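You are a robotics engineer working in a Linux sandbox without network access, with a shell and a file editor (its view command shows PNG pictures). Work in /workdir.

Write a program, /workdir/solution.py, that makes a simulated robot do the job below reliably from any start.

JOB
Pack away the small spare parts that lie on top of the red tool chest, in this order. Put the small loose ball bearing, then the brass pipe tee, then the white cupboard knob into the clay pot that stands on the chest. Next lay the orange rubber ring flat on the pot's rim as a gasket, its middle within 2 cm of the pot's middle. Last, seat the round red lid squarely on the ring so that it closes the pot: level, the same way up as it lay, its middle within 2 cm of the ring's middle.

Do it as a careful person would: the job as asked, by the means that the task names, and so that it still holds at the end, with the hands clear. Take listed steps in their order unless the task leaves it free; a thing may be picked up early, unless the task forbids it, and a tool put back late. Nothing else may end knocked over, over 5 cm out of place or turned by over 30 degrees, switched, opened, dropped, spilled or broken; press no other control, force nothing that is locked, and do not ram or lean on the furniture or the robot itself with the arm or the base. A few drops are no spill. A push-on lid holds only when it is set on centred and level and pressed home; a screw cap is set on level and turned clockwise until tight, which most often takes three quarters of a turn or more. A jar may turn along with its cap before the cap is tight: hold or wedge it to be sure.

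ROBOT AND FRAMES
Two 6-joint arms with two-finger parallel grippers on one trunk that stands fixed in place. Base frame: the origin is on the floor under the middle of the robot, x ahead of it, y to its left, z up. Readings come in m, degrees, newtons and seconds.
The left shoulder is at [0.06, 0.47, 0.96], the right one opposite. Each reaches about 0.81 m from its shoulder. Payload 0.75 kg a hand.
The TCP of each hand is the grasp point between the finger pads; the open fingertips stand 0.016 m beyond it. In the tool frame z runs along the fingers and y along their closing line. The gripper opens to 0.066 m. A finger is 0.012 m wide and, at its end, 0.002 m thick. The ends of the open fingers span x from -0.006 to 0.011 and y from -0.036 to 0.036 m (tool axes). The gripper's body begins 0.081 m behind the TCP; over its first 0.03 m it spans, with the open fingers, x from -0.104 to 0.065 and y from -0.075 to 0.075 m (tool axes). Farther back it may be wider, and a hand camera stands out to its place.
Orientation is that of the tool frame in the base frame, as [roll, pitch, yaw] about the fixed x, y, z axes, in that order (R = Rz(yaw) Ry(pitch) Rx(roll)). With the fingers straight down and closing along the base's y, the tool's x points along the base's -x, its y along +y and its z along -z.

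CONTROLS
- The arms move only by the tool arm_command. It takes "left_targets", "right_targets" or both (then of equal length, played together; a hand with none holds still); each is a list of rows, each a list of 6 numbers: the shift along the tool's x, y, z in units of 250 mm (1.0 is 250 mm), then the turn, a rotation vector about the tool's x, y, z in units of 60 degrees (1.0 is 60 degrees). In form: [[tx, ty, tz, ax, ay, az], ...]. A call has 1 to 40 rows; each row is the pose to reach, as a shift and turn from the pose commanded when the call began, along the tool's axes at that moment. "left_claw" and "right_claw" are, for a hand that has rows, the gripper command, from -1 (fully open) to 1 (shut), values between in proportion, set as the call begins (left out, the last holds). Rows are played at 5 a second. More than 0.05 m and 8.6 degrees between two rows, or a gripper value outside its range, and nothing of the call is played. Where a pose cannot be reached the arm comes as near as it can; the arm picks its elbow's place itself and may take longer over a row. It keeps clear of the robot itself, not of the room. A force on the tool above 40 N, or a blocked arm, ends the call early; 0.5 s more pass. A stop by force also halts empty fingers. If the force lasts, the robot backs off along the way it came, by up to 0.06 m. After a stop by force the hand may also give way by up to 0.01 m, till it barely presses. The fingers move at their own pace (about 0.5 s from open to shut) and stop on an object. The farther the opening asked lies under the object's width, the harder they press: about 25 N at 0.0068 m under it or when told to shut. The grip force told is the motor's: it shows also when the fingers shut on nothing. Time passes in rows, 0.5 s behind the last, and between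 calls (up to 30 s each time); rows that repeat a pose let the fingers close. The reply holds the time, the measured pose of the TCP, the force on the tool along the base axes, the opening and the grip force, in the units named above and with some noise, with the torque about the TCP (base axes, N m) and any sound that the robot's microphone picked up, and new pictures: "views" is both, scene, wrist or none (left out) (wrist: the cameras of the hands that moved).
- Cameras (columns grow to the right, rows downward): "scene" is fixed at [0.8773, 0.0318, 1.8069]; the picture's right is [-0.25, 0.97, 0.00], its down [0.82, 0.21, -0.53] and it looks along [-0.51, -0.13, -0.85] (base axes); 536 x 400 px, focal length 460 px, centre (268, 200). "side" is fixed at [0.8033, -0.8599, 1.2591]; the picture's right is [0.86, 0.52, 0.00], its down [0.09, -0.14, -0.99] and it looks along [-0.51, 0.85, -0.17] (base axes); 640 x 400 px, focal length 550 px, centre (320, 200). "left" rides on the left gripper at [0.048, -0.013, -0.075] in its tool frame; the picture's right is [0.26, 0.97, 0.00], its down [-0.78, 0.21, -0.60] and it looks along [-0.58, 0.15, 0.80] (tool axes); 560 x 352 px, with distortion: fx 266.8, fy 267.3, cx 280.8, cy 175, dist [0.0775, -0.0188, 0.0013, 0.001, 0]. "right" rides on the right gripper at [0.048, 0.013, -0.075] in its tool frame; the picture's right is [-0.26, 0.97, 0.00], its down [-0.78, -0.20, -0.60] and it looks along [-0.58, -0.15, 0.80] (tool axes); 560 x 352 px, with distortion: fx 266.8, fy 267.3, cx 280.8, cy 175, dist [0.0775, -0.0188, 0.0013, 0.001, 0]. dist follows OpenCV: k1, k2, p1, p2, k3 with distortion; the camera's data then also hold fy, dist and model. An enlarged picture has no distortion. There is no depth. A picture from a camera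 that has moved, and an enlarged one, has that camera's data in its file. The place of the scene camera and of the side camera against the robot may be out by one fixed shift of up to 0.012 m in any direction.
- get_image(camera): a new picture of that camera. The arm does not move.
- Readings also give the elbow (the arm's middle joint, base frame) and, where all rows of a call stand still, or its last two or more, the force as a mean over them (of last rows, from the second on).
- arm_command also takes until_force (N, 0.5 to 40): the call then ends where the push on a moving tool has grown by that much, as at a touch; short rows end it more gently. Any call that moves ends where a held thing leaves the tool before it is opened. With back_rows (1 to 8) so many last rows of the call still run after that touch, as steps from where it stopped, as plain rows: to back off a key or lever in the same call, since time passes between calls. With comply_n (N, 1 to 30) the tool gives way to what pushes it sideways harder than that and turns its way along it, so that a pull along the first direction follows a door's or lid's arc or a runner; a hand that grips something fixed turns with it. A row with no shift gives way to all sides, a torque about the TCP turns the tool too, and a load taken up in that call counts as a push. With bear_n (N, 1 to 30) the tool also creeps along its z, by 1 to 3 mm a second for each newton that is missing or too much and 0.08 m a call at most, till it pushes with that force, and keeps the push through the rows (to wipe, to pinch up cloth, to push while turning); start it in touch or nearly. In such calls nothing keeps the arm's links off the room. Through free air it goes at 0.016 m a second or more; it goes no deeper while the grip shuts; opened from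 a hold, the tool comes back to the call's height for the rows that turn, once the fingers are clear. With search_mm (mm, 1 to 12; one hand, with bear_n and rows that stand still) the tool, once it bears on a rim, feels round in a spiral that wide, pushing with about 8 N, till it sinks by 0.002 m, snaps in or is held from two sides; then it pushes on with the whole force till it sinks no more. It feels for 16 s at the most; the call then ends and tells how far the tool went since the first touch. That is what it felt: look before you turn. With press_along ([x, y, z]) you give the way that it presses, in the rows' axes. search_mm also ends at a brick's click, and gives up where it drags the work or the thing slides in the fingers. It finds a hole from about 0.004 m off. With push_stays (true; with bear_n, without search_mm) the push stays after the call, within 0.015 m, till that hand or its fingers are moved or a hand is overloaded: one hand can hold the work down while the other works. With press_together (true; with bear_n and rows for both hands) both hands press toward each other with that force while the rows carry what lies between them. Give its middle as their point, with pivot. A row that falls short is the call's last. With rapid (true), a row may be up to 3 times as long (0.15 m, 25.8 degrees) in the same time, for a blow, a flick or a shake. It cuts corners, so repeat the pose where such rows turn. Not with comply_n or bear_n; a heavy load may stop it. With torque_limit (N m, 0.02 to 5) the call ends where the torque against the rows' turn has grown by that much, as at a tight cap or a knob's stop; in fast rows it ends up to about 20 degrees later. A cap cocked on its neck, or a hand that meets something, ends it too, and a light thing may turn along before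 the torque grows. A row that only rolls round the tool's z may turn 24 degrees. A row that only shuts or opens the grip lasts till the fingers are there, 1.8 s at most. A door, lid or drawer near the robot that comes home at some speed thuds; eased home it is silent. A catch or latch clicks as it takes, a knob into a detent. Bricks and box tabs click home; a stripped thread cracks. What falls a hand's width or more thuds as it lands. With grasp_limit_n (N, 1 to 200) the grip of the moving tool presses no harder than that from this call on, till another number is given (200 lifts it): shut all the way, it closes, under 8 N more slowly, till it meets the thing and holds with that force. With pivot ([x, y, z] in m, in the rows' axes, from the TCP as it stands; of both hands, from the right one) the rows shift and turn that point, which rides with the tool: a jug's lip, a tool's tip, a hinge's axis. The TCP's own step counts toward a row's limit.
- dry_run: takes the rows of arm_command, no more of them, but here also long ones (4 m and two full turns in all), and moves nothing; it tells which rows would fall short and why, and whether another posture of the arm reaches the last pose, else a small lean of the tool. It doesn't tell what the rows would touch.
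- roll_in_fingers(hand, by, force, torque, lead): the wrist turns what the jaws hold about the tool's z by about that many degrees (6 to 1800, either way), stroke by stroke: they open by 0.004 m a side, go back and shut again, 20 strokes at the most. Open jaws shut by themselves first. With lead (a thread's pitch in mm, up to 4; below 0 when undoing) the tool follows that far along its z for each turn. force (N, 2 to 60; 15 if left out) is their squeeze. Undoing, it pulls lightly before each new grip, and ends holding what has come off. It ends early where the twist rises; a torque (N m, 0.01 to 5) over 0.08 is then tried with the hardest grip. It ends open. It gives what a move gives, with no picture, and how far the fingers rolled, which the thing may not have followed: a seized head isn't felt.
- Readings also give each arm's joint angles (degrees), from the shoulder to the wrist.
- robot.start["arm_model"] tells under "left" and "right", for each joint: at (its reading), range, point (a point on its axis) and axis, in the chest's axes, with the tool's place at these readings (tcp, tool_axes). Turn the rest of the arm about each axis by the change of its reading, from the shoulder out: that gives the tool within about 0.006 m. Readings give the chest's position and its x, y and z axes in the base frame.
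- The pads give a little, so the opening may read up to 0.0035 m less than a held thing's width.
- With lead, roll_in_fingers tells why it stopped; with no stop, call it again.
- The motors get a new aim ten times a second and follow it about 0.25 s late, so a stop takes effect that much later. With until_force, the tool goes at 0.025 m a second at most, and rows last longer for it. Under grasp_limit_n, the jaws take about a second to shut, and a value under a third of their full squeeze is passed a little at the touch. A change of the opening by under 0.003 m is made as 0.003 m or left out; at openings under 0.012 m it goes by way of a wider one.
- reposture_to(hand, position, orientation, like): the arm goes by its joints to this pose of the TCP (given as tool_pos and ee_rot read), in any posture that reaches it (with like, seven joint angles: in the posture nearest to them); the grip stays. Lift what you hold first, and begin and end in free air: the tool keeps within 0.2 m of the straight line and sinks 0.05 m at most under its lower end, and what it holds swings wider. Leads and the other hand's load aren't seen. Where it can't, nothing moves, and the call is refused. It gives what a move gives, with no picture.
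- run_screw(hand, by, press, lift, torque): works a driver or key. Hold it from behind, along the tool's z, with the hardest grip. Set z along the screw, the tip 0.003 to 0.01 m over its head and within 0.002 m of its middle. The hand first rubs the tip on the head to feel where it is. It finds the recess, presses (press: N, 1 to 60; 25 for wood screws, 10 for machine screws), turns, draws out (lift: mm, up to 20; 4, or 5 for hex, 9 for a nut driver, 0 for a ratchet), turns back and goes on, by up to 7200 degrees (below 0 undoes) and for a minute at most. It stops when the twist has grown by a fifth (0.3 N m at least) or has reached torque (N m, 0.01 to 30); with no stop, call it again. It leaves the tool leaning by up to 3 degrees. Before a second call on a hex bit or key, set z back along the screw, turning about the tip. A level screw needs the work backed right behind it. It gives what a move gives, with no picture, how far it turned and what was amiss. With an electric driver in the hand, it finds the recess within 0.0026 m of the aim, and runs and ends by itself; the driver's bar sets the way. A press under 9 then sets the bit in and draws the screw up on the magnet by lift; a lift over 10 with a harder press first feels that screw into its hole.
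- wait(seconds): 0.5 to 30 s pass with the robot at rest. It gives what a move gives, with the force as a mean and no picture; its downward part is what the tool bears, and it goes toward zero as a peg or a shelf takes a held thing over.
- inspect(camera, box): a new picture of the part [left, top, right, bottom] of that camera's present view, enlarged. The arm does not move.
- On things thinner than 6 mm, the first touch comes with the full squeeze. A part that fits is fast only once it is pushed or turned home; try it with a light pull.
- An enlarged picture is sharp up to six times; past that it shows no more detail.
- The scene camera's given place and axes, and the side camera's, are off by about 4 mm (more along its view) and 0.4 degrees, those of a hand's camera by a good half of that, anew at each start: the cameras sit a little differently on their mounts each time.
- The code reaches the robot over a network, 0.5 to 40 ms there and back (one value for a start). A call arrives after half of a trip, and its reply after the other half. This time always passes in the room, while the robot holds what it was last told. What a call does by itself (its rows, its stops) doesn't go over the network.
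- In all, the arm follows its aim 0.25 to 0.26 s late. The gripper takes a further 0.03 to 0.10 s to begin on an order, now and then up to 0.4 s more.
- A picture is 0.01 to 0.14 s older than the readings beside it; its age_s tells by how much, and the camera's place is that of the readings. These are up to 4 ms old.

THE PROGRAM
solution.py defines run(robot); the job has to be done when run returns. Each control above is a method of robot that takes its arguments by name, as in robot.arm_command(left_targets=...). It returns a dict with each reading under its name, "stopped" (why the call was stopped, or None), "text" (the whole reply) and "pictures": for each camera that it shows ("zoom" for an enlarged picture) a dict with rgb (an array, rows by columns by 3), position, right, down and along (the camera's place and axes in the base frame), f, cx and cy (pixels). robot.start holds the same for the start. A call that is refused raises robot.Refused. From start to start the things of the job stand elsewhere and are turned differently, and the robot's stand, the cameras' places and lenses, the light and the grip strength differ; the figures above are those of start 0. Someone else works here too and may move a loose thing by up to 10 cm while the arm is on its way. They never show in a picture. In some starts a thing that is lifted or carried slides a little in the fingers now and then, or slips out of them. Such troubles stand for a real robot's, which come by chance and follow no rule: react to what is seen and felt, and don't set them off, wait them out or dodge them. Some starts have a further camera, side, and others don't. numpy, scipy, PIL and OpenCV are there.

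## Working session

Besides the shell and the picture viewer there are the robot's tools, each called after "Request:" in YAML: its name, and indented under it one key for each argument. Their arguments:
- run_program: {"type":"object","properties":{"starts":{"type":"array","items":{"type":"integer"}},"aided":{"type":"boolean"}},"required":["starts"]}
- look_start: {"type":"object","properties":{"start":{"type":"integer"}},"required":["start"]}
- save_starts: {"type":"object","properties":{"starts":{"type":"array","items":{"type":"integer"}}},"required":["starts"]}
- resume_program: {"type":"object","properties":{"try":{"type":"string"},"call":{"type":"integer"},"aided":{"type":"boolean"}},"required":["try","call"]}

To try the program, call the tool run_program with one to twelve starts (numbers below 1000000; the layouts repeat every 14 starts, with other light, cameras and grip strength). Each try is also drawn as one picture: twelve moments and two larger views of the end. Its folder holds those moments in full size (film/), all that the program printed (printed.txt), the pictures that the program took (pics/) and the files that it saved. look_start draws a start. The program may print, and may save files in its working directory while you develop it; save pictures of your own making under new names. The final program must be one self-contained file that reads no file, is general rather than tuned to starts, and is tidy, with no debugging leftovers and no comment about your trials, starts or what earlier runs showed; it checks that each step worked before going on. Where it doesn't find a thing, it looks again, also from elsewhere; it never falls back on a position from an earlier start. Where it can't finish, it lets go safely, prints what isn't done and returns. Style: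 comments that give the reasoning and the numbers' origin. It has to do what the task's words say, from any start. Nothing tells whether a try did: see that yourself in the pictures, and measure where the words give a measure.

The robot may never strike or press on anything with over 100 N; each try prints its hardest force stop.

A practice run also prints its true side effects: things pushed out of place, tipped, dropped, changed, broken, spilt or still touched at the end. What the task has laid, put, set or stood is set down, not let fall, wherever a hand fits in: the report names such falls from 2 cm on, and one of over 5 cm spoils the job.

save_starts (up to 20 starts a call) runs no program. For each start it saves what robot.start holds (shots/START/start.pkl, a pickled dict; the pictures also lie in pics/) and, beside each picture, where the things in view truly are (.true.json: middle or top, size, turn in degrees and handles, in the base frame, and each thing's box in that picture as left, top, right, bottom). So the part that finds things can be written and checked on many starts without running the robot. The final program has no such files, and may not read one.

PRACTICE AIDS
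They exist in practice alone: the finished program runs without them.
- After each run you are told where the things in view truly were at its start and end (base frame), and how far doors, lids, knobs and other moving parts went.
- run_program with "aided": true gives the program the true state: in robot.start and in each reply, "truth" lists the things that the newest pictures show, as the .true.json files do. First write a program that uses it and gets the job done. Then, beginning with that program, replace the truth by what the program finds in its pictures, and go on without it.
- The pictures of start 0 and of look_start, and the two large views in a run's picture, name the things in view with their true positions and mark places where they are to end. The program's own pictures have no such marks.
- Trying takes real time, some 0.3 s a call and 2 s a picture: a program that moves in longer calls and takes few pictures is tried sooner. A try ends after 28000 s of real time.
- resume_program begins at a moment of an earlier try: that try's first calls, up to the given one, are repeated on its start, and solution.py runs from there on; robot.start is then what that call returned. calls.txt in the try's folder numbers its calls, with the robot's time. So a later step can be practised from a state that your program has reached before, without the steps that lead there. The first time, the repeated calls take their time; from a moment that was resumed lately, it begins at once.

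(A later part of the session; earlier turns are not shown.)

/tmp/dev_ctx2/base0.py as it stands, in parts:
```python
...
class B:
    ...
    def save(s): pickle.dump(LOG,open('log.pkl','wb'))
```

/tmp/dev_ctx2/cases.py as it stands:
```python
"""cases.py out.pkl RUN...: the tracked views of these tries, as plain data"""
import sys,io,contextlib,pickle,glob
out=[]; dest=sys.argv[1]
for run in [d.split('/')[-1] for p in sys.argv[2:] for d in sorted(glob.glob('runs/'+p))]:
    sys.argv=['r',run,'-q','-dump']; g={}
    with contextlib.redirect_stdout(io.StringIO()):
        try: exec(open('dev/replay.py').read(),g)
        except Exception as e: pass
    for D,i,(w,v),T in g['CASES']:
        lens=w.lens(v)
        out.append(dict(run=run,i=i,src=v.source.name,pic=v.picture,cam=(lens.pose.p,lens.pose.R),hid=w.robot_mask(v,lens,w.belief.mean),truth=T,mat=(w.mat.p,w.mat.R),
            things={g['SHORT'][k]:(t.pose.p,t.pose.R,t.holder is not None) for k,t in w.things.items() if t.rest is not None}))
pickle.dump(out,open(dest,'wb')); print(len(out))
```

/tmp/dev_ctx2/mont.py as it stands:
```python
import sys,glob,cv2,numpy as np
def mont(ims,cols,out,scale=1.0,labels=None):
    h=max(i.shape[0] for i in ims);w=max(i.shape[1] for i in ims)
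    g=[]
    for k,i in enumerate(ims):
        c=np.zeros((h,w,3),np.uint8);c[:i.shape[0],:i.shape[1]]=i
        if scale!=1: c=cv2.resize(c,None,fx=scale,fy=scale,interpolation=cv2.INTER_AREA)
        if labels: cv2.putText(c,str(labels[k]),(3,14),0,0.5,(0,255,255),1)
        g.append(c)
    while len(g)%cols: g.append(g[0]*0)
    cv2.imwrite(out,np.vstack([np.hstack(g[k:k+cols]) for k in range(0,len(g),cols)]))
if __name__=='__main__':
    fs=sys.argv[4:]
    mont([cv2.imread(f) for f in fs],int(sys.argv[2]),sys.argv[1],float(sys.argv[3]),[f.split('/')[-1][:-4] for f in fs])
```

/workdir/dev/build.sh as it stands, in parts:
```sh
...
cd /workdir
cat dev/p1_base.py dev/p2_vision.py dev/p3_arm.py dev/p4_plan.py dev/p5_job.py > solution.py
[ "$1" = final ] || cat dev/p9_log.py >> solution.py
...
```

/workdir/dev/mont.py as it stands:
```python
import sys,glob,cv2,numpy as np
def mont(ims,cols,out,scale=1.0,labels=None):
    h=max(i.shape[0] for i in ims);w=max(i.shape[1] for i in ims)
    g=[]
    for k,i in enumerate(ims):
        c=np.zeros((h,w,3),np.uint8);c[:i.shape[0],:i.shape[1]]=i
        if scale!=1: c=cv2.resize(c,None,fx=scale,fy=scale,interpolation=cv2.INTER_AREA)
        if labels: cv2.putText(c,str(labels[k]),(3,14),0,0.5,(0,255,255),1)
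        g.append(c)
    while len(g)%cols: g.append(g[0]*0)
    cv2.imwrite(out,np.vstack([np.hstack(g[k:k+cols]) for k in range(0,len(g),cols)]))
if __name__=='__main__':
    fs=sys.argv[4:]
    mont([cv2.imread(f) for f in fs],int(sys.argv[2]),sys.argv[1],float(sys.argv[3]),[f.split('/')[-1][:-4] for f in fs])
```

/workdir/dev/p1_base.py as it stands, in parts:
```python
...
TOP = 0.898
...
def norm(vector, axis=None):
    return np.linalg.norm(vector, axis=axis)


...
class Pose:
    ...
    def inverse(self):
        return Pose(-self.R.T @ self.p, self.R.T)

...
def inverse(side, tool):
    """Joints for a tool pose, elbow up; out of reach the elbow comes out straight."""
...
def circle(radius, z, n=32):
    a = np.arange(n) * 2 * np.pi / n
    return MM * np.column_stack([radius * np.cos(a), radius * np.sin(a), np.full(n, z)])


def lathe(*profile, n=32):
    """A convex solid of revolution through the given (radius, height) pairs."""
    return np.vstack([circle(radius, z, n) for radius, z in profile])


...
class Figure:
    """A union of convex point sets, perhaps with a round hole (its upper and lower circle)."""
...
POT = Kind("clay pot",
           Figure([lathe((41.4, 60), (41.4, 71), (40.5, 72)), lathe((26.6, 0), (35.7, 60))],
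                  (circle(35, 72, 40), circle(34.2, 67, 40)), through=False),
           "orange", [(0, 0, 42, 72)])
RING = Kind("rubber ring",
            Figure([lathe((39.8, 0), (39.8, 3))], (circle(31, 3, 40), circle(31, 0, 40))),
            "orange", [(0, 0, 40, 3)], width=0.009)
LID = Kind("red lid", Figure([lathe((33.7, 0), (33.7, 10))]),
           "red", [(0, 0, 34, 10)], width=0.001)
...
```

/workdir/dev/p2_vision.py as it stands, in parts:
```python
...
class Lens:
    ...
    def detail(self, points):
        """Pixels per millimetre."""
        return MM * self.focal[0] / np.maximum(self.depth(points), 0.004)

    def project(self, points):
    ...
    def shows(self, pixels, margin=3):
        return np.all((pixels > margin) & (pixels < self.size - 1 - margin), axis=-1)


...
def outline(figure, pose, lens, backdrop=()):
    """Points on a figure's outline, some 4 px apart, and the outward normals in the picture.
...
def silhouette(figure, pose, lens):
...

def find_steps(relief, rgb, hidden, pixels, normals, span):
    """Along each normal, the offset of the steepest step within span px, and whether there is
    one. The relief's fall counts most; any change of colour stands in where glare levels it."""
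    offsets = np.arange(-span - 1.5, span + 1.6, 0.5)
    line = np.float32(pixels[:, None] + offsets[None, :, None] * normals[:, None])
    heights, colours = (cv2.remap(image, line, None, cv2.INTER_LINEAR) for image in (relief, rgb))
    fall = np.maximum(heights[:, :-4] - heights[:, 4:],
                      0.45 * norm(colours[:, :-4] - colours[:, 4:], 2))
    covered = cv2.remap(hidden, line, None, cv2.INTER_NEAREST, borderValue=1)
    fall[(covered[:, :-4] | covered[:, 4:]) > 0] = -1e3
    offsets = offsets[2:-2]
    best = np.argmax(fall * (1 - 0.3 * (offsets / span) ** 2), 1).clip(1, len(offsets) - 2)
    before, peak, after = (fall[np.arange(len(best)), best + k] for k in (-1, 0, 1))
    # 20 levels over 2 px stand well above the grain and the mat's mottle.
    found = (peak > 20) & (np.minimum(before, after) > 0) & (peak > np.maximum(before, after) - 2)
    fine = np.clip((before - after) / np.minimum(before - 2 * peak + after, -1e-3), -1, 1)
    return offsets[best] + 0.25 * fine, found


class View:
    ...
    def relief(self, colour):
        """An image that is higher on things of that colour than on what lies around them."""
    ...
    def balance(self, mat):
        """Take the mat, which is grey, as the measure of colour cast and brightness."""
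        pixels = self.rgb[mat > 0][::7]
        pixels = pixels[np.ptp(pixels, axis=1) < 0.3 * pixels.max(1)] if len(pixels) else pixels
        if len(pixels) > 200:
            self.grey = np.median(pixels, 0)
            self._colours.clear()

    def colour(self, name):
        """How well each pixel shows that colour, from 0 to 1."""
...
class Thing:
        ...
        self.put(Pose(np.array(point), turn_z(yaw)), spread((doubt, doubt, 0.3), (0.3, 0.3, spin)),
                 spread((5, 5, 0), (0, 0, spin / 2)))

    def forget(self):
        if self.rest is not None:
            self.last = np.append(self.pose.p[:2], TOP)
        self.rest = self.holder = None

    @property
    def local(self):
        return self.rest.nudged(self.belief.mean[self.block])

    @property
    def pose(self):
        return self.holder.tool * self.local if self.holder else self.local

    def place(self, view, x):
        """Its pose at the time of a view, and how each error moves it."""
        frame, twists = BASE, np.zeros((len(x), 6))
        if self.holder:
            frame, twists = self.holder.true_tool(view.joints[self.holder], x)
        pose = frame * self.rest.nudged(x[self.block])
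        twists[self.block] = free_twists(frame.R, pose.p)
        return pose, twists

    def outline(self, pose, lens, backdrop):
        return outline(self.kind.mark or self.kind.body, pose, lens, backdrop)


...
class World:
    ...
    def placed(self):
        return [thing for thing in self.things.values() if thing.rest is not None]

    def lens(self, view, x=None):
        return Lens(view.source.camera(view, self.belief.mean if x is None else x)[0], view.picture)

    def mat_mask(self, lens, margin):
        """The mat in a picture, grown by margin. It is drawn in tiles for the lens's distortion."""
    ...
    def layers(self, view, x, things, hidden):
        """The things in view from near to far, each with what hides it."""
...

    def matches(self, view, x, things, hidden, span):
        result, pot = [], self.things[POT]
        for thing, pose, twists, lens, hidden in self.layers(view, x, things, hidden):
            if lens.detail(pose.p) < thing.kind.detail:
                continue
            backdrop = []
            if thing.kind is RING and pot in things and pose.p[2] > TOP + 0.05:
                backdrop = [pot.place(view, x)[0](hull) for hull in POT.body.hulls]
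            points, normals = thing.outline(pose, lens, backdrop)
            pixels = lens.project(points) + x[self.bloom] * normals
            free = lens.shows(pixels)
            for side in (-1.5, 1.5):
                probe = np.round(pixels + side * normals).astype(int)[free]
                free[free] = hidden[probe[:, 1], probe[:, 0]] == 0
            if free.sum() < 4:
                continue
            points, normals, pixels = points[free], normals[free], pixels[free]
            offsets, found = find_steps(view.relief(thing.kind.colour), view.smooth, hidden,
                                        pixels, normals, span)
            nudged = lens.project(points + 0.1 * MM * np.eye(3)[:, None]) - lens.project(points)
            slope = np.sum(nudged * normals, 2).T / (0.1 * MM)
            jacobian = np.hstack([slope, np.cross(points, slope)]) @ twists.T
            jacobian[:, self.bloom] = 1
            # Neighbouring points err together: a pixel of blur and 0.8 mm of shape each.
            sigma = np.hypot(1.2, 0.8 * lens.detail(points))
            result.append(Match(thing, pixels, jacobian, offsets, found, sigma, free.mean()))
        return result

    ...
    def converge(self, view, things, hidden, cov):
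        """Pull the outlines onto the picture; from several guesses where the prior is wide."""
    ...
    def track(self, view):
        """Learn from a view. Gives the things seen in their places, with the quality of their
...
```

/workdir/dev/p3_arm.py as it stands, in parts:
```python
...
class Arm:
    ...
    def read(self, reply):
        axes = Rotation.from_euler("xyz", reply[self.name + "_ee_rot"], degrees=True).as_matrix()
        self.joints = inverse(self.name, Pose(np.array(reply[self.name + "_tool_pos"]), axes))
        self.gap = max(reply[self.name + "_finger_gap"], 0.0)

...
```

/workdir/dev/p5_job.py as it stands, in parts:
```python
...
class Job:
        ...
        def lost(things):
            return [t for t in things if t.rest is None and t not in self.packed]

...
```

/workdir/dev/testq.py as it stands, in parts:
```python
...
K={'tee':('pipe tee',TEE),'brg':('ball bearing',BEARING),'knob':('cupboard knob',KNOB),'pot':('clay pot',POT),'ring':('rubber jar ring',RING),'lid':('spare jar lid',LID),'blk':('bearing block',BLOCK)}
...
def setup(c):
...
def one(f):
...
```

```bash
cd /workdir && cat dev/replay.py dev/testq.py dev/cases.py dev/truth.py dev/slips.py; ls; ls tries | tail -30; ls /tmp/cases
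```

```text
"""replay.py RUN [first last] [-q] [-cur]: replays a try offline; overlays of the calls first..last go to /tmp/a.png"""
import os; os.environ["OMP_NUM_THREADS"]=os.environ["OPENBLAS_NUM_THREADS"]="1"
import sys,pickle,glob,traceback
sys.path.insert(0,'dev')
from mont import mont
args=[a for a in sys.argv[1:] if not a.startswith('-')]; flags=[a for a in sys.argv[1:] if a.startswith('-')]
D=glob.glob(f'runs/{args[0]}')[0]; lo,hi=(int(args[1]),int(args[2])) if len(args)>2 else (0,9999)
src=open('solution.py' if '-cur' in flags else D+'/solution.py').read().split('# ---- development only')[0]
exec(compile(src,'sol','exec'))
NAMES={'clay pot':POT,'bearing block':BLOCK,'rubber jar ring':RING,'spare jar lid':LID,'cupboard knob':KNOB,'pipe tee':TEE,'ball bearing':BEARING}
SHORT={POT:'pot',BLOCK:'blk',RING:'ring',LID:'lid',KNOB:'knob',TEE:'tee',BEARING:'brg'}
L=pickle.load(open(D+'/log.pkl','rb'))
def dec(r):
    r=dict(r); r['pictures']={n:dict(p,rgb=cv2.imdecode(p['rgb'],1)) for n,p in r['pictures'].items()}; return r
class End(BaseException): pass
class RB:
    class Refused(Exception): pass
    def __init__(s): s.start=dec(L[0][2]); s.i=0; s.r=s.start
    def __getattr__(s,name):
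        def call(**k):
            s.i+=1
            if s.i>=len(L) or s.i>hi: raise End
            n,k0,r=L[s.i]
            if n!=name: print('DIVERGED',s.i,n,name); raise End
            if isinstance(r,str): raise s.Refused(r)
            s.r=dec(r); return s.r
        return call
rb=RB(); ims=[]; labs=[]
def say(*a):
    if lo<=rb.i<=hi and '-q' not in flags: print(*a)
def overlay(w,v):
    im=v.picture['rgb'][...,::-1].copy(); x=w.belief.mean; lens=w.lens(v); hid=w.robot_mask(v,lens,x)
    if '-raw' in flags: return im
    cv2.drawContours(im,cv2.findContours(hid,0,1)[0],-1,(255,0,0),1)
    for m in w.matches(v,x,w.placed()+w.edges,hid,3):
        for u,d,f,s in zip(m.pixels,m.offsets,m.found,m.sigma): cv2.circle(im,tuple(np.int32(u*16)),10,(0,255,0) if f and abs(d)<.8*s else (255,0,255),-1,cv2.LINE_AA,4)
    return im
f1=lambda v:'('+' '.join(f'{x:.1f}' for x in v)+')'
def rel(w):
    T={NAMES[t['name']]:t for t in rb.r.get('truth',[]) if t['name'] in NAMES}; out=[]
    for k,t in w.things.items():
        if t.rest is not None and (t.holder or t.pose.p[2]>TOP+.03):
            out.append(f"{SHORT[k]}@{f1((t.pose.p-w.things[POT].pose.p)*1e3) if w.things[POT].rest is not None else ''}t{np.degrees(np.arccos(min(1,t.pose.R[2,2]))):.0f}")
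            if k in T and POT in T: out[-1]+=' true'+f1((np.array(T[k]['centre'])-[*T[POT]['centre'][:2],TOP])*1e3)+f"t{T[k]['tilt']}"
    return ' '.join(out)
_track=World.track
CASES=[]
def track(w,v,*a,**k):
    if '-dump' in flags:
        import copy
        arms=[(x,x.robot) for x in w.arms]
        for x,_ in arms: x.robot=None
        v._reliefs={}; v._colours={}; rgb=v.rgb; v.rgb=None
        CASES.append((D,rb.i,copy.deepcopy((w,v),{id(k):k for k in SHORT}),rb.r.get('truth'))); v.rgb=rgb
        for x,r in arms: x.robot=r
    res=_track(w,v,*a,**k); seen,missing=res
    if lo<=rb.i<=hi:
        x=w.belief.mean; ms=w.matches(v,x,w.placed(),w.robot_mask(v,w.lens(v),x),3)
        say(f'  {rb.i} view',v.source.name,' '.join(f"{SHORT.get(m.thing.kind,'?')}{'+' if m.thing in seen else '-' if m.thing in missing else '?'}{m.quality:.2f}" for m in ms),rel(w))
        if labs and labs[-1]==rb.i: ims.pop(); labs.pop()
        ims.append(overlay(w,v)); labs.append(rb.i)
    return res
World.track=track
_send=Arm.send
def send(a,aims,gap=None,look=False,*aa,**k):
    v=_send(a,aims,gap,look,*aa,**k); t=a.tool; tip=t(TIP)
    near=min(a.world.placed(),key=lambda h:norm(h.pose.p[:2]-tip[:2])+9*(h.holder is not None),default=None)
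    say(rb.i,a.name,len(aims),'rows tip',f1((tip-[0,0,TOP])*1e3),f"tilt {np.degrees(np.arccos(-t.R[2,2])):.0f} gap {a.gap*1e3:.1f}",'F',rb.r[a.name+'_wrist_force'],f"{SHORT.get(near.kind)}{f1((tip-near.pose.p)[:2]*1e3)}" if near else '',(a.stopped or '')[:70])
    return v
Arm.send=send
_follow=Arm.follow
def follow(a,path,*aa,**k):
    v=_follow(a,path,*aa,**k); say('     miss',f1((a.tool(TIP)-a.tool_at(path[-1])(TIP))*1e3)); return v
Arm.follow=follow
exec("\n".join(l for l in open(D+"/solution.py") if l.startswith("ORDER=")))
try: run(rb)
except End: pass
except Exception: traceback.print_exc(limit=-3)
if ims:
    sc=1.0 if len(ims)<=9 else .7
    mont(ims[:20],3 if len(ims)<=9 else 4,'/tmp/a.png',sc,labs)
"""testq.py [pattern] [kind to show]: outline quality and colour at the logged poses, refitted"""
import os; os.environ['OMP_NUM_THREADS']=os.environ['OPENBLAS_NUM_THREADS']='1'
import sys,pickle,glob,collections,multiprocessing as mp
sys.path.insert(0,'dev')
src=''.join(open(f'dev/{p}.py').read() for p in('p1_base','p2_vision','p3_arm')); exec(compile(src,'main','exec'))
cv2.setNumThreads(1)
from mont import mont
K={'tee':('pipe tee',TEE),'brg':('ball bearing',BEARING),'knob':('cupboard knob',KNOB),'pot':('clay pot',POT),'ring':('rubber jar ring',RING),'lid':('spare jar lid',LID),'blk':('bearing block',BLOCK)}
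class Hand:
    tool=BASE
    def true_tool(s,q,x): return BASE,np.zeros((len(x),6))
def setup(c):
    pic=dict(c['pic'],rgb=cv2.imdecode(c['pic']['rgb'],1)); hid=cv2.imdecode(c['hid'],0)
    w=World(); cam=FixedCamera('c',w.belief); w.belief.cov*=.05; v=View(pic,cam,[]); v.given=Pose(*c['cam']); w.mat=Pose(*c['mat']); w.robot_mask=lambda *a:hid
    h=Hand(); v.joints[h]=None
    for k,(p,R,held,seen) in c['things'].items():
        t=w.things[K[k][1]]
        if held: t.put(Pose(p,R),spread(1,1),spread(1.5,2),h)
        else: t.lay(p,np.arctan2(R[1,0],R[0,0]),1)
    return w,v,hid
def crop(w,v,hid,t,size=150):
    x=w.belief.mean; lens=w.lens(v); px=lens.project(t.pose(np.vstack(t.kind.body.hulls))); c=(px.min(0)+px.max(0))/2; s=size/(1.25*np.ptp(px,axis=0).max())
    M=np.array([[s,0,size/2-s*c[0]],[0,s,size/2-s*c[1]]]); im=cv2.warpAffine(v.picture['rgb'][...,::-1].copy(),M,(size,size))
    for m in w.matches(v,x,w.placed(),hid,3):
        if m.thing is t:
            for u,d,f,sg in zip(m.pixels,m.offsets,m.found,m.sigma): cv2.circle(im,tuple(np.int32((M@[*u,1])*16)),14,(0,255,0) if f and abs(d)<.8*sg else (255,0,255),-1,cv2.LINE_AA,4)
    return im
def one(f):
    out=[]
    for c in pickle.load(open(f,'rb')):
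        w,v,hid=setup(c); seen,missing=w.track(v); T={t['name']:t for t in c['truth'] or []}
        for m in w.matches(v,w.belief.mean,w.placed(),hid,3):
            k=next(k for k in K if K[k][1] is m.thing.kind); t=T.get(K[k][0])
            if m.visible<.35 or t is None or norm(m.thing.pose.p[:2]-t['centre'][:2])>.025 or 20<t['tilt']<160: continue
            where='held' if m.thing.holder else 'top' if m.thing.pose.p[2]>TOP+.05 else 'mat'
            bad=m.thing not in seen or m.quality<.6
            out.append((k,where,m.quality,m.thing in seen,m.thing in missing,f"{c['run'][9:]}:{c['i']} {m.quality:.2f}{'+' if m.thing in seen else '-' if m.thing in missing else '?'}",crop(w,v,hid,m.thing) if bad else None))
    return out
if __name__=='__main__':
    R=sum(mp.Pool(2).map(one,sorted(glob.glob(f"/tmp/cases/{sys.argv[1] if len(sys.argv)>1 else '*'}.pkl")),1),[])
    pickle.dump(R,open('/tmp/testq.pkl','wb'))
    for key in sorted({r[:2] for r in R}):
        r=[x for x in R if x[:2]==key]; q=np.array([x[2] for x in r])
        print(*key,len(r),f"mean {q.mean():.3f} p10 {np.percentile(q,10):.2f} unseen {sum(not x[3] for x in r)} missing {sum(x[4] for x in r)}")
    B=[x for x in R if x[6] is not None and (len(sys.argv)<3 or x[0] in sys.argv[2])]; print(len(B),'bad'); B=B[::max(1,(len(B)+59)//60)]
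    if B: mont([x[6] for x in B],10,'/tmp/a.png',1,[x[5] for x in B])
"""cases.py RUN: the first tracking of each view of this try, as plain data in /tmp/cases/RUN.pkl"""
import sys,io,contextlib,pickle,os
run=sys.argv[1]; hi=sys.argv[2] if len(sys.argv)>2 else '9999'; os.makedirs('/tmp/cases',exist_ok=True)
src=open('dev/replay.py').read().replace('try: run(rb)','''
OUT={}
def track2(w,v,*a,**k):
    res=_track(w,v,*a,**k); lens=w.lens(v); x=w.belief.mean
    OUT.setdefault(rb.i,dict(run=D[5:],i=rb.i,src=v.source.name,pic=dict(v.picture,rgb=cv2.imencode('.png',v.picture['rgb'])[1]),cam=(lens.pose.p,lens.pose.R),hid=cv2.imencode('.png',w.robot_mask(v,lens,x))[1],truth=rb.r.get('truth'),mat=(w.mat.p,w.mat.R),
        things={SHORT[k]:(t.pose.p,t.pose.R,t.holder is not None,t in res[0]) for k,t in w.things.items() if t.rest is not None}))
    return res
World.track=track2
try: run(rb)''')
sys.argv=['r',run,'0',hi,'-q']; g={}
with contextlib.redirect_stdout(io.StringIO()): exec(src,g)
pickle.dump(list(g['OUT'].values()),open(f'/tmp/cases/{run}.pkl','wb')); print(run,len(g['OUT']))
"""truth.py RUN name [first last]: how a thing's true pose changed"""
import pickle,glob,sys
L=pickle.load(open(glob.glob(f'runs/{sys.argv[1]}')[0]+'/log.pkl','rb')); lo,hi=map(int,sys.argv[3:5]) if len(sys.argv)>3 else (0,9999); last=None; out=[]
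for i,(n,k,r) in enumerate(L):
    if isinstance(r,dict) and lo<=i<=hi:
        for t in r.get('truth',[]):
            if sys.argv[2] in t['name']:
                s=f"({t['centre'][0]*1e3:.0f} {t['centre'][1]*1e3:.0f} {t['centre'][2]*1e3-898:.0f}) y{t['yaw']:.0f} t{t['tilt']}"
                if s!=last: out.append(f'{i}:{s}')
                last=s
print(' | '.join(out))
"""slips.py RUN...: calls with a stop or a sound, with the calls before"""
import pickle,glob,sys,numpy as np
for p in sys.argv[1:]:
  for f in sorted(glob.glob(f'runs/{p}/log.pkl')):
    L=pickle.load(open(f,'rb'))
    for i,(n,k,r) in enumerate(L):
        if isinstance(r,str): print(f[5:-8],i,'REFUSED',r[:150]); continue
        if r.get('stopped') or r.get('heard'):
            side='left' if 'left_targets' in k else 'right'
            j=i
            while j>0 and not (isinstance(L[j][2],dict) and L[j][1].get(side+'_claw',0)==1): j-=1
            print(f[5:-8],i,side,(r.get('stopped') or '')[:62].replace('stopped in ',''),r.get('heard',''),f"of {len(k.get(side+'_targets',[]))} rows; shut at {j}, {r['time_s']-L[j][2]['time_s']:.1f}s ago, gap {L[j][2][side+'_finger_gap']} F {L[j][2][side+'_gripper_force']}; z {r[side+'_tool_pos'][2]-.914:.3f}")
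__pycache__
dev
pics
runs
shots
solution.py
start0
008_start3.pkl
008_start7.pkl
009_start0.pkl
009_start1.pkl
009_start10.pkl
009_start11.pkl
009_start12.pkl
009_start13.pkl
009_start2.pkl
009_start4.pkl
009_start5.pkl
009_start6.pkl
009_start8.pkl
009_start9.pklls: cannot access 'tries': No such file or directory
```

```bash
cd /workdir && python3 - <<'E'
import sys; sys.path.insert(0,'dev'); from sub import sub
sub('p2_vision.py',
'''def find_steps(relief, rgb, hidden, pixels, normals, span):
    """Along each normal, the offset of the steepest step within span px, and whether there is
    one. The relief's fall counts most; any change of colour stands in where glare levels it."""
    offsets = np.arange(-span - 1.5, span + 1.6, 0.5)
    line = np.float32(pixels[:, None] + offsets[None, :, None] * normals[:, None])
    heights, colours = (cv2.remap(image, line, None, cv2.INTER_LINEAR) for image in (relief, rgb))
    fall = np.maximum(heights[:, :-4] - heights[:, 4:],
                      0.45 * norm(colours[:, :-4] - colours[:, 4:], 2))
''',
'''def find_steps(view, kind, hidden, pixels, normals, span):
    """Along each normal, the offset of the steepest step within span px, and whether there is
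    one. The fall of the kind's colour counts most. Any other change stands in where glare
    levels that, but not for a mark, which has other edges right beside it."""
    offsets = np.arange(-span - 1.5, span + 1.6, 0.5)
    line = np.float32(pixels[:, None] + offsets[None, :, None] * normals[:, None])
    heights = cv2.remap(view.relief(kind.colour), line, None, cv2.INTER_LINEAR)
    fall = heights[:, :-4] - heights[:, 4:]
    if not kind.mark:
        colours = cv2.remap(view.smooth, line, None, cv2.INTER_LINEAR)
        fall = np.maximum(fall, 0.45 * norm(colours[:, :-4] - colours[:, 4:], 2))
''',
'''            offsets, found = find_steps(view.relief(thing.kind.colour), view.smooth, hidden,
                                        pixels, normals, span)
''','''            offsets, found = find_steps(view, thing.kind, hidden, pixels, normals, span)
''')
E
time python3 dev/testq.py
```

```text
blk mat 248 mean 0.850 p10 0.75 unseen 2 missing 0
brg held 47 mean 0.992 p10 0.98 unseen 0 missing 0
brg mat 42 mean 0.994 p10 1.00 unseen 0 missing 0
knob held 40 mean 0.935 p10 0.87 unseen 0 missing 0
knob mat 133 mean 0.983 p10 0.95 unseen 0 missing 0
lid held 157 mean 0.947 p10 0.85 unseen 5 missing 0
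lid mat 259 mean 0.971 p10 0.89 unseen 0 missing 0
lid top 72 mean 0.931 p10 0.83 unseen 1 missing 0
pot mat 565 mean 0.883 p10 0.68 unseen 10 missing 0
ring held 101 mean 0.931 p10 0.88 unseen 0 missing 0
ring mat 221 mean 0.948 p10 0.87 unseen 2 missing 0
ring top 108 mean 0.858 p10 0.68 unseen 3 missing 0
tee held 43 mean 0.841 p10 0.63 unseen 2 missing 0
tee mat 136 mean 0.964 p10 0.92 unseen 0 missing 0
53 bad
real	1m1.072s
user	1m54.995s
sys	0m3.838s
```

View /tmp/a.png

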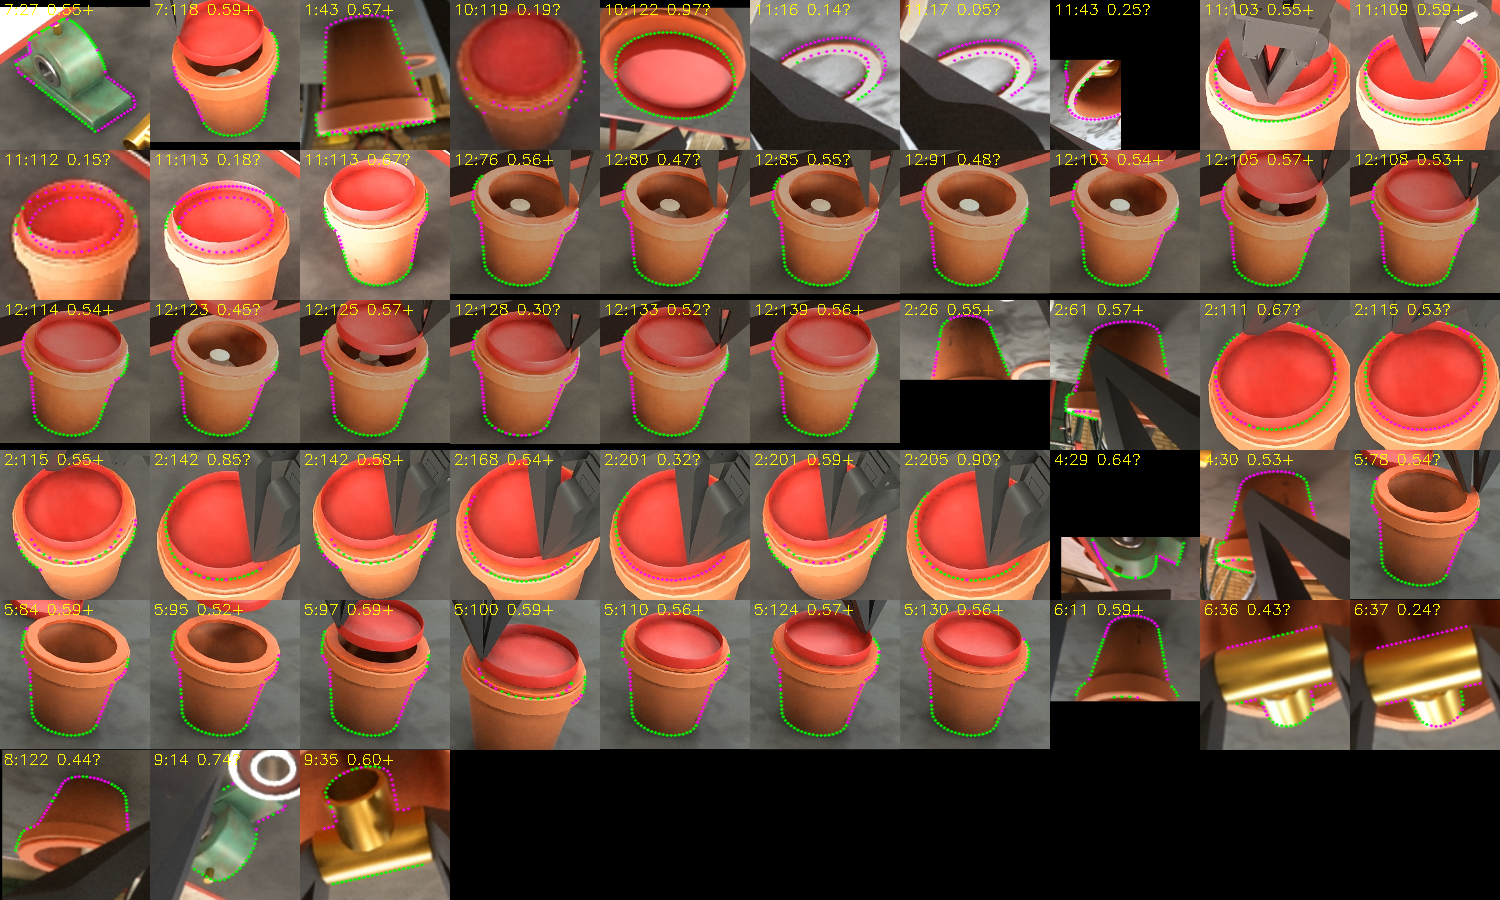

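```bash
cd /workdir && python3 - <<'E'
import json,glob,collections
S=collections.defaultdict(list)
for n in range(20):
    f=glob.glob(f'shots/{n}/pics/*scene*.true.json')
    if not f: continue
    d=json.load(open(f[0]))
    d=d if isinstance(d,list) else d.get('things',d)
    for t in d: S[t['name']].append((n,tuple(t['size'])))
for k,v in S.items(): print(k,collections.Counter(s for n,s in v))
print(d[0])
E
cat > /tmp/big.py <<'E'
import sys; sys.argv=['x']
exec(open('dev/testq.py').read().split("if __name__")[0])
def show(specs,size=480):
    ims=[];labs=[]
    for run,i,k in specs:
        c=next(c for c in pickle.load(open(f'/tmp/cases/{run}.pkl','rb')) if c['i']==i)
        w,v,hid=setup(c); seen,missing=w.track(v); t=w.things[K[k][1]]
        x=w.belief.mean; lens=w.lens(v); px=lens.project(t.pose(np.vstack(t.kind.body.hulls))); cc=(px.min(0)+px.max(0))/2; s=size/(1.25*np.ptp(px,axis=0).max())
        M=np.array([[s,0,size/2-s*cc[0]],[0,s,size/2-s*cc[1]]]); im=cv2.warpAffine(v.picture['rgb'][...,::-1].copy(),M,(size,size))
        for m in w.matches(v,x,w.placed(),hid,3):
            for u,d,f,sg in zip(m.pixels,m.offsets,m.found,m.sigma): cv2.circle(im,tuple(np.int32((M@[*u,1])*16)),18,(0,255,0) if f and abs(d)<.8*sg else (255,0,255),-1,cv2.LINE_AA,4)
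        ims.append(im); labs.append(f'{run[9:]}:{i}')
        T={t['name']:t for t in c['truth'] or []}
        print(run,i,v.picture['rgb'].shape,f"detail {lens.detail(t.pose.p):.2f}",{kk:(np.round((w.things[K[kk][1]].pose.p)*1e3,1).tolist(),T.get(K[kk][0],{}).get('centre'),T.get(K[kk][0],{}).get('tilt')) for kk in('pot','ring','lid') if w.things[K[kk][1]].rest is not None})
    mont(ims,3,'/tmp/a.png',1,labs)
E
python3 - <<'E'
exec(open('/tmp/big.py').read())
show([('009_start12',91,'pot'),('009_start5',95,'pot'),('009_start2',111,'lid'),('009_start2',115,'lid'),('009_start2',142,'lid'),('009_start11',113,'pot')])
E
```

```text
009_start12 91 (400, 536, 3) detail 2.53 {'pot': ([398.3, 136.5, 898.2], [0.395, 0.134, 0.934], 0), 'ring': ([400.1, 135.6, 970.1], [0.396, 0.134, 0.971], 0), 'lid': ([502.6, 193.4, 898.0], [0.5, 0.191, 0.903], 0)}
009_start5 95 (400, 536, 3) detail 2.52 {'pot': ([488.1, 52.2, 898.4], [0.483, 0.048, 0.934], 0), 'ring': ([489.0, 51.6, 970.3], [0.483, 0.048, 0.971], 0), 'lid': ([479.1, 61.8, 1012.3], [0.473, 0.058, 1.017], 1)}
009_start2 111 (400, 536, 3) detail 2.73 {'pot': ([498.5, 38.4, 898.2], [0.501, 0.044, 0.934], 0), 'ring': ([497.6, 37.7, 970.1], [0.501, 0.044, 0.971], 0), 'lid': ([498.9, 36.1, 974.3], [0.501, 0.043, 0.979], 2)}
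009_start2 115 (400, 536, 3) detail 2.73 {'pot': ([497.6, 37.2, 898.2], [0.501, 0.044, 0.934], 0), 'ring': ([507.0, 42.5, 970.1], [0.501, 0.044, 0.971], 0), 'lid': ([498.6, 37.6, 974.0], [0.501, 0.044, 0.979], 2)}
009_start2 142 (400, 536, 3) detail 2.73 {'pot': ([497.8, 37.6, 898.3], [0.501, 0.044, 0.934], 0), 'ring': ([508.1, 43.3, 970.1], [0.501, 0.044, 0.971], 0), 'lid': ([499.0, 36.9, 975.1], [0.502, 0.043, 0.98], 1)}
009_start11 113 (400, 536, 3) detail 1.82 {'pot': ([428.7, 47.5, 898.0], [0.431, 0.047, 0.934], 0), 'ring': ([429.6, 48.0, 969.9], [0.432, 0.047, 0.971], 0)}Traceback (most recent call last):
  File "<stdin>", line 8, in <module>
KeyError: 'size'
```

View /tmp/a.png

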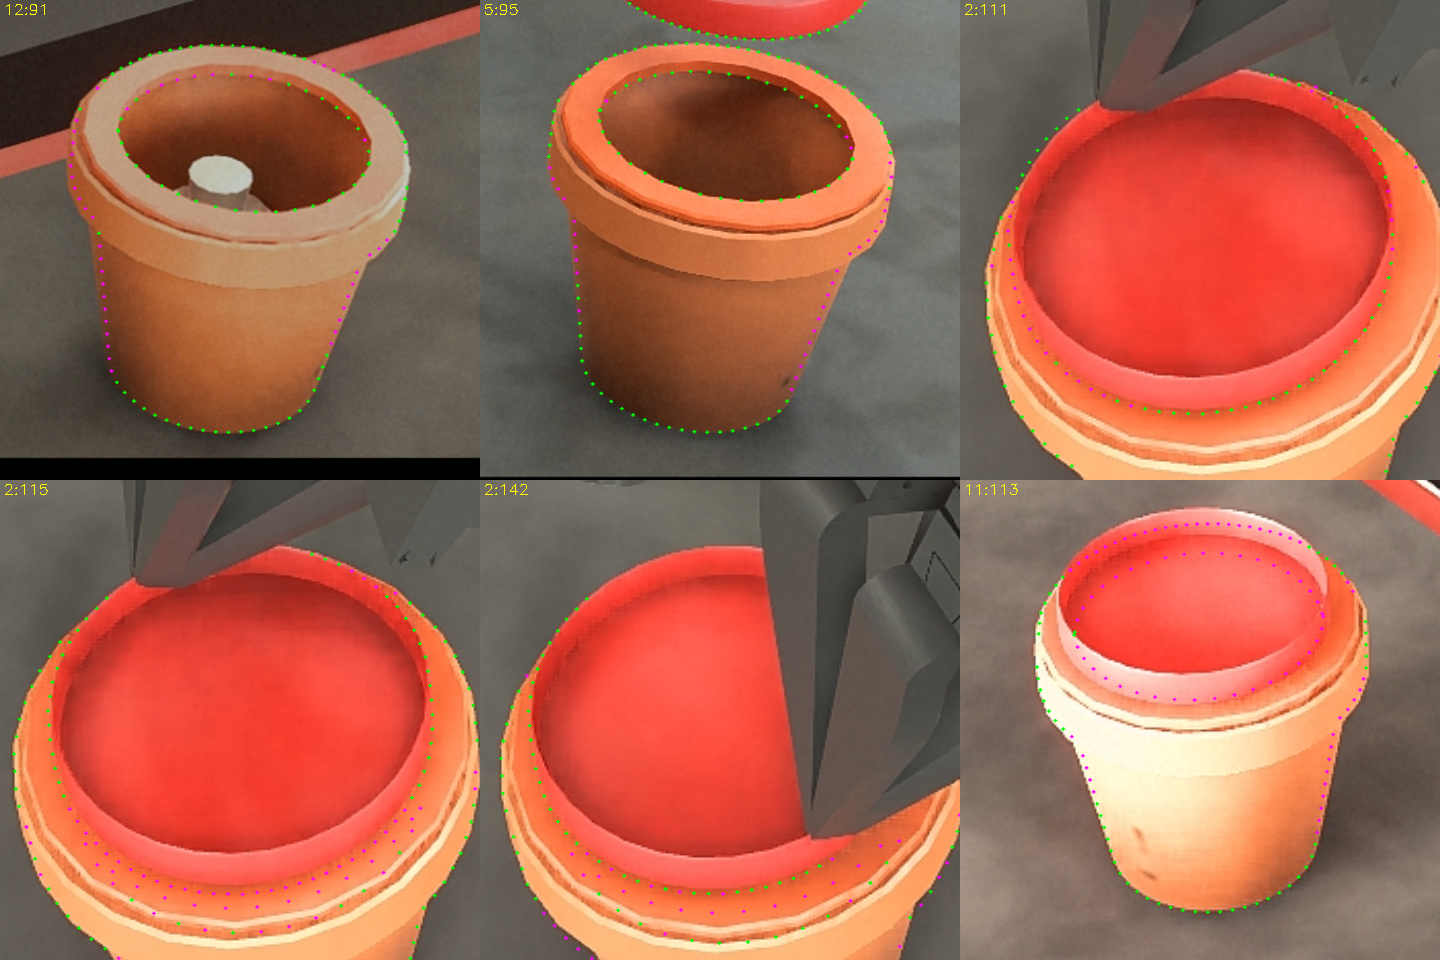

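```bash
cd /workdir && python3 - <<'E'
import json,glob,collections
S=collections.defaultdict(list)
for n in range(20):
    f=glob.glob(f'shots/{n}/pics/*scene*.true.json')
    if not f: continue
    d=json.load(open(f[0]))
    d=d if isinstance(d,list) else d.get('things',d)
    for t in d: S[t['name']].append((n,str({k:v for k,v in t.items() if k not in('centre','box','yaw','name','tilt','top')})))
for k,v in S.items(): print(k,collections.Counter(s for n,s in v).most_common(3))
E
cat > /tmp/prof.py <<'E'
import sys; sys.argv=['x']
exec(open('dev/testq.py').read().split("if __name__")[0])
def one2(f):
    out=[]
    for c in pickle.load(open(f,'rb'))[::2]:
        if 'pot' not in c['things']: continue
        w,v,hid=setup(c); t=w.things[POT]
        if w.lens(v).detail(t.pose.p)<1.5: continue
        seen,missing=w.track(v)
        x=w.belief.mean
        for thing,pose,tw,lens,h in w.layers(v,x,w.placed(),hid):
            if thing is not t: continue
            pts,nrm=t.outline(pose,lens,[]); px=lens.project(pts); ok=lens.shows(px,8)
            ok[ok]=h[np.int32(px[ok,1]),np.int32(px[ok,0])]==0
            if ok.sum()<20: continue
            off,fnd=find_steps(v,POT,h,px[ok],nrm[ok],7); loc=pose.inverse()(pts[ok])*1e3
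            for l,o,fd,d in zip(loc,off,fnd,lens.detail(pts[ok])):
                if fd: out.append((int(c['run'].split('start')[1]),c['src']=='scene',np.hypot(*l[:2]),l[2],o/d))
    return out
if __name__=='__main__':
    A=np.array(sum(mp.Pool(2).map(one2,sorted(glob.glob('/tmp/cases/*.pkl')),1),[])); np.save('/tmp/prof.npy',A)
    bins=[('foot',lambda r,z:z<1),('1-15',lambda r,z:(z>1)&(z<15)),('15-30',lambda r,z:(z>15)&(z<30)),('30-45',lambda r,z:(z>30)&(z<45)),('45-60',lambda r,z:(z>45)&(z<59.9)&(r<38)),('rim lo',lambda r,z:(z<61)&(r>39)),('rim',lambda r,z:(z>61)&(z<70.5)&(r>39)),('rim hi',lambda r,z:(z>70.5)&(r>39)),('mouth',lambda r,z:(z>70.5)&(r<37))]
    print([b[0] for b in bins])
    for sc in(1,0):
      for s in sorted(set(A[:,0])):
        a=A[(A[:,0]==s)&(A[:,1]==sc)]
        print(sc,int(s),' '.join(f"{np.median(a[f(a[:,2],a[:,3]),4]):6.2f}" if f(a[:,2],a[:,3]).sum()>10 else '     -' for n,f in bins))
E
python3 /tmp/prof.py
```

```text
ball bearing [("{'size': [0.026, 0.026, 0.01], 'foot_top_z': [0.898, 0.908]}", 20)]
clay pot [("{'size': [0.077, 0.077, 0.072], 'foot_top_z': [0.898, 0.97]}", 20)]
pipe tee [("{'size': [0.034, 0.031, 0.018], 'foot_top_z': [0.898, 0.916]}", 20)]
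cupboard knob [("{'size': [0.032, 0.032, 0.024], 'foot_top_z': [0.898, 0.922]}", 20)]
rubber jar ring [("{'size': [0.08, 0.08, 0.003], 'foot_top_z': [0.898, 0.901]}", 20)]
spare jar lid [("{'size': [0.066, 0.066, 0.01], 'foot_top_z': [0.898, 0.908]}", 20)]
tool chest spanners drawer [("{'handles': [[0.258, 0.02, 0.832]], 'moves': 'slides', 'axis': [-1.0, 0.0, 0.0], 'now': 0.0, 'shut_open': [0.0, 0.304]}", 9), ("{'handles': [[0.258, 0.07, 0.832]], 'moves': 'slides', 'axis': [-1.0, 0.0, 0.0], 'now': 0.0, 'shut_open': [0.0, 0.304]}", 4), ("{'handles': [[0.258, 0.12, 0.832]], 'moves': 'slides', 'axis': [-1.0, 0.0, 0.0], 'now': 0.0, 'shut_open': [0.0, 0.304]}", 3)]
bearing block [("{'size': [0.11, 0.04, 0.074], 'foot_top_z': [0.898, 0.972]}", 18)]
tool chest sockets drawer [("{'handles': [[0.258, 0.12, 0.763]], 'moves': 'slides', 'axis': [-1.0, 0.0, 0.0], 'now': 0.0, 'shut_open': [0.0, 0.304]}", 1)]
['foot', '1-15', '15-30', '30-45', '45-60', 'rim lo', 'rim', 'rim hi', 'mouth']
1 0   0.09      -      -      -      -   0.48      -   0.23   0.22
1 1  -0.05   0.52      -      -      -   0.38   0.27   0.11   0.11
1 2  -0.04   0.44   0.76      -      -   0.39   0.27   0.16  -0.38
1 3  -0.02      -      -      -      -   0.38      -   0.14   0.21
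1 4  -0.09   0.60   1.09      -      -   0.59   0.26   0.14  -0.12
1 5  -0.21   0.50   1.02   1.48      -   0.76   0.21  -0.01  -0.32
1 6  -0.08   0.58   1.02      -      -   0.49   0.26   0.14   0.20
1 7  -0.05   0.70   1.03   1.44      -   0.70   0.50   0.08  -0.04
1 8  -0.04      -      -      -      -   0.41   0.18   0.22   0.15
1 9   0.18   0.85   1.18      -      -   0.68      -   0.36  -3.28
1 10  -0.09   0.53   0.95      -      -   0.54   0.22   0.17   0.01
1 11  -0.41   0.24   0.65   1.01      -   0.22   0.23   0.34   0.02
1 12   0.11   0.83   1.21   1.60      -   0.99   0.36   0.18  -0.32
1 13      -  -0.07   0.49   0.96      -   0.05   0.22   0.24  -0.08
0 0      -      -      -      -      -      -      -  -0.06   0.26
0 1      -      -      -      -      -   0.09  -0.15  -0.01   0.12
0 2  -0.14      -      -      -      -   0.14   0.10  -0.02   0.17
0 3      -      -      -      -      -   0.12  -0.03   0.02   0.16
0 4      -      -      -      -      -   0.11  -0.03  -0.07   0.20
0 5      -      -      -      -      -   0.14  -0.05  -0.00   0.29
0 6      -      -      -      -      -   0.17  -0.00  -0.02   0.23
0 7      -      -      -      -      -   0.11  -0.04   0.02   0.11
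0 8      -      -      -      -      -   0.14   0.07   0.01   0.19
0 9      -      -      -      -      -   0.10  -0.07   0.04   0.13
0 10      -      -      -      -      -   0.09  -0.05  -0.00   0.19
0 11   0.08      -      -      -      -   0.12   0.04   0.00   0.25
0 12      -      -      -      -      -   0.01      -  -0.03      -
0 13  -0.79      -      -      -      -   0.11  -0.03  -0.03   0.11
```

```bash
cd /workdir && python3 - <<'E'
import sys; sys.path.insert(0,'dev'); from sub import sub
sub('p1_base.py','Figure([lathe((41.4, 60), (41.4, 71), (40.5, 72)), lathe((26.6, 0), (35.7, 60))],',
 'Figure([lathe((41.5, 59.4), (41.5, 71), (40.5, 72)), lathe((26.7, 0), (37.9, 60))],')
sub('p2_vision.py',
'''    def matches(self, view, x, things, hidden, span):
        result, pot = [], self.things[POT]
        for thing, pose, twists, lens, hidden in self.layers(view, x, things, hidden):
            if lens.detail(pose.p) < thing.kind.detail:
                continue
''','''    def discernible(self, thing, lens):
        """Against the pot, ring and lid need 1 px to the mm; under the lid the ring is lost."""
        lid = self.things[LID]
        if thing.kind is RING and lid.rest is not None and norm(lid.pose.p - thing.pose.p) < 0.025:
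            return False
        return lens.detail(thing.pose.p) > (1 if thing.on_pot else thing.kind.detail)

    def matches(self, view, x, things, hidden, span):
        result, pot = [], self.things[POT]
        for thing, pose, twists, lens, hidden in self.layers(view, x, things, hidden):
            if not self.discernible(thing, lens):
                continue
''',
'''    def place(self, view, x):
        """Its pose at the time of a view, and how each error moves it."""''',
'''    @property
    def on_pot(self):
        return self.rest is not None and not self.holder and self.rest.p[2] > TOP + 0.05

    def place(self, view, x):
        """Its pose at the time of a view, and how each error moves it."""''')
E
python3 dev/testq.py; python3 dev/slips.py '00[5-9]*'
```

```text
blk mat 248 mean 0.852 p10 0.76 unseen 2 missing 0
brg held 47 mean 0.991 p10 0.97 unseen 0 missing 0
brg mat 42 mean 0.996 p10 0.98 unseen 0 missing 0
knob held 40 mean 0.938 p10 0.87 unseen 0 missing 0
knob mat 133 mean 0.979 p10 0.94 unseen 0 missing 0
lid held 157 mean 0.956 p10 0.88 unseen 5 missing 0
lid mat 258 mean 0.972 p10 0.89 unseen 0 missing 0
lid top 56 mean 0.956 p10 0.93 unseen 1 missing 0
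pot mat 561 mean 0.951 p10 0.86 unseen 2 missing 0
ring held 101 mean 0.934 p10 0.89 unseen 0 missing 0
ring mat 221 mean 0.949 p10 0.88 unseen 2 missing 0
ring top 52 mean 0.881 p10 0.83 unseen 1 missing 0
tee held 43 mean 0.841 p10 0.63 unseen 2 missing 0
tee mat 136 mean 0.964 p10 0.91 unseen 0 missing 0
20 badTraceback (most recent call last):
  File "/workdir/dev/slips.py", line 6, in <module>
    for i,(n,k,r) in enumerate(L):
          ^^^^^^^
ValueError: not enough values to unpack (expected 3, got 2)
```

View /tmp/a.png

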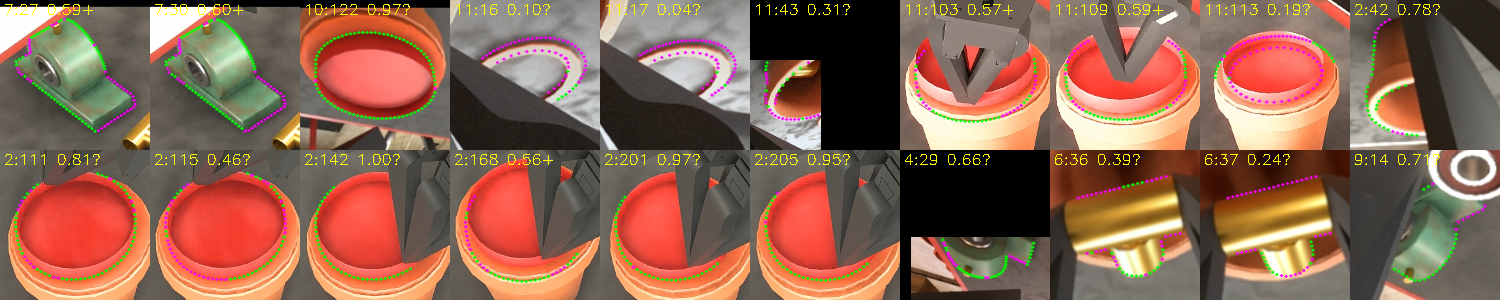

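```bash
cd /workdir && python3 - <<'E'
exec(open('/tmp/big.py').read())
for run,i in [('009_start2',142),('009_start2',115),('009_start2',111),('009_start2',201),('009_start10',122),('009_start11',109),('009_start11',103)]:
    c=next(c for c in pickle.load(open(f'/tmp/cases/{run}.pkl','rb')) if c['i']==i)
    w,v,hid=setup(c); t=w.things[LID]
    v.balance(w.mat_mask(w.lens(v),-.02)&~hid)
    loose=w.belief.cov.copy()
    for th in w.placed(): loose[th.block,th.block]+=th.slack
    x,ms=w.converge(v,w.placed(),hid,loose)
    for th,pose,_,lens,over in w.layers(v,x,w.placed(),hid):
        if th is t:
            area=silhouette(LID.body,pose,lens)&~over
            print(run,i,'col',v.colour('red')[area>0].mean(),[(round(m.quality,2),round(m.visible,2)) for m in ms if m.thing is t],np.round(x[t.block]*[1e3,1e3,1e3,57,57,57],1), t.holder is not None)
show([('009_start2',115,'lid'),('009_start11',109,'lid'),('009_start11',103,'lid')])
E
```

```text
009_start2 142 col 0.75908405 [(0.53, np.float64(0.59))] [ 3.4  0.1 -1.7 -1.2  1.2 -0.2] True
009_start2 115 col 0.83026904 [(0.42, np.float64(0.92))] [ 2.5  1.8 -1.4 -2.   4.5 -0.1] True
009_start2 111 col 0.8317375 [(0.33, np.float64(0.94))] [ 3.   1.6 -1.5 -1.1  4.4  0.2] True
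009_start2 201 col 0.69463 [(0.44, np.float64(0.6))] [ 3.3  1.1 -2.  -0.7  1.3  0. ] True
009_start10 122 col 0.9450506 [(0.38, np.float64(0.98))] [11.2  5.6 -0.  -0.   0.1  0. ] False
009_start11 109 col 0.8014934 [(0.61, np.float64(0.76))] [ 0.4  3.9 -0.  -0.   0.   0. ] False
009_start11 103 col 0.53686213 [(0.63, np.float64(0.64))] [ 1.1  2.  -2.7 -2.4  0.9 -0. ] True
009_start2 115 (400, 536, 3) detail 2.73 {'pot': ([498.0, 38.1, 898.2], [0.501, 0.044, 0.934], 0), 'ring': ([506.5, 41.5, 970.1], [0.501, 0.044, 0.971], 0), 'lid': ([498.6, 37.6, 974.0], [0.501, 0.044, 0.979], 2)}
009_start11 109 (400, 536, 3) detail 2.70 {'pot': ([429.4, 48.1, 898.1], [0.431, 0.047, 0.934], 0), 'ring': ([429.6, 48.0, 969.9], [0.432, 0.047, 0.971], 0), 'lid': ([433.6, 51.6, 973.0], [0.433, 0.047, 0.978], 0)}
009_start11 103 (400, 536, 3) detail 2.69 {'pot': ([427.2, 44.9, 898.1], [0.431, 0.047, 0.934], 0), 'ring': ([429.6, 48.0, 969.9], [0.432, 0.047, 0.971], 0), 'lid': ([431.8, 49.1, 970.9], [0.433, 0.047, 0.979], 1)}
```

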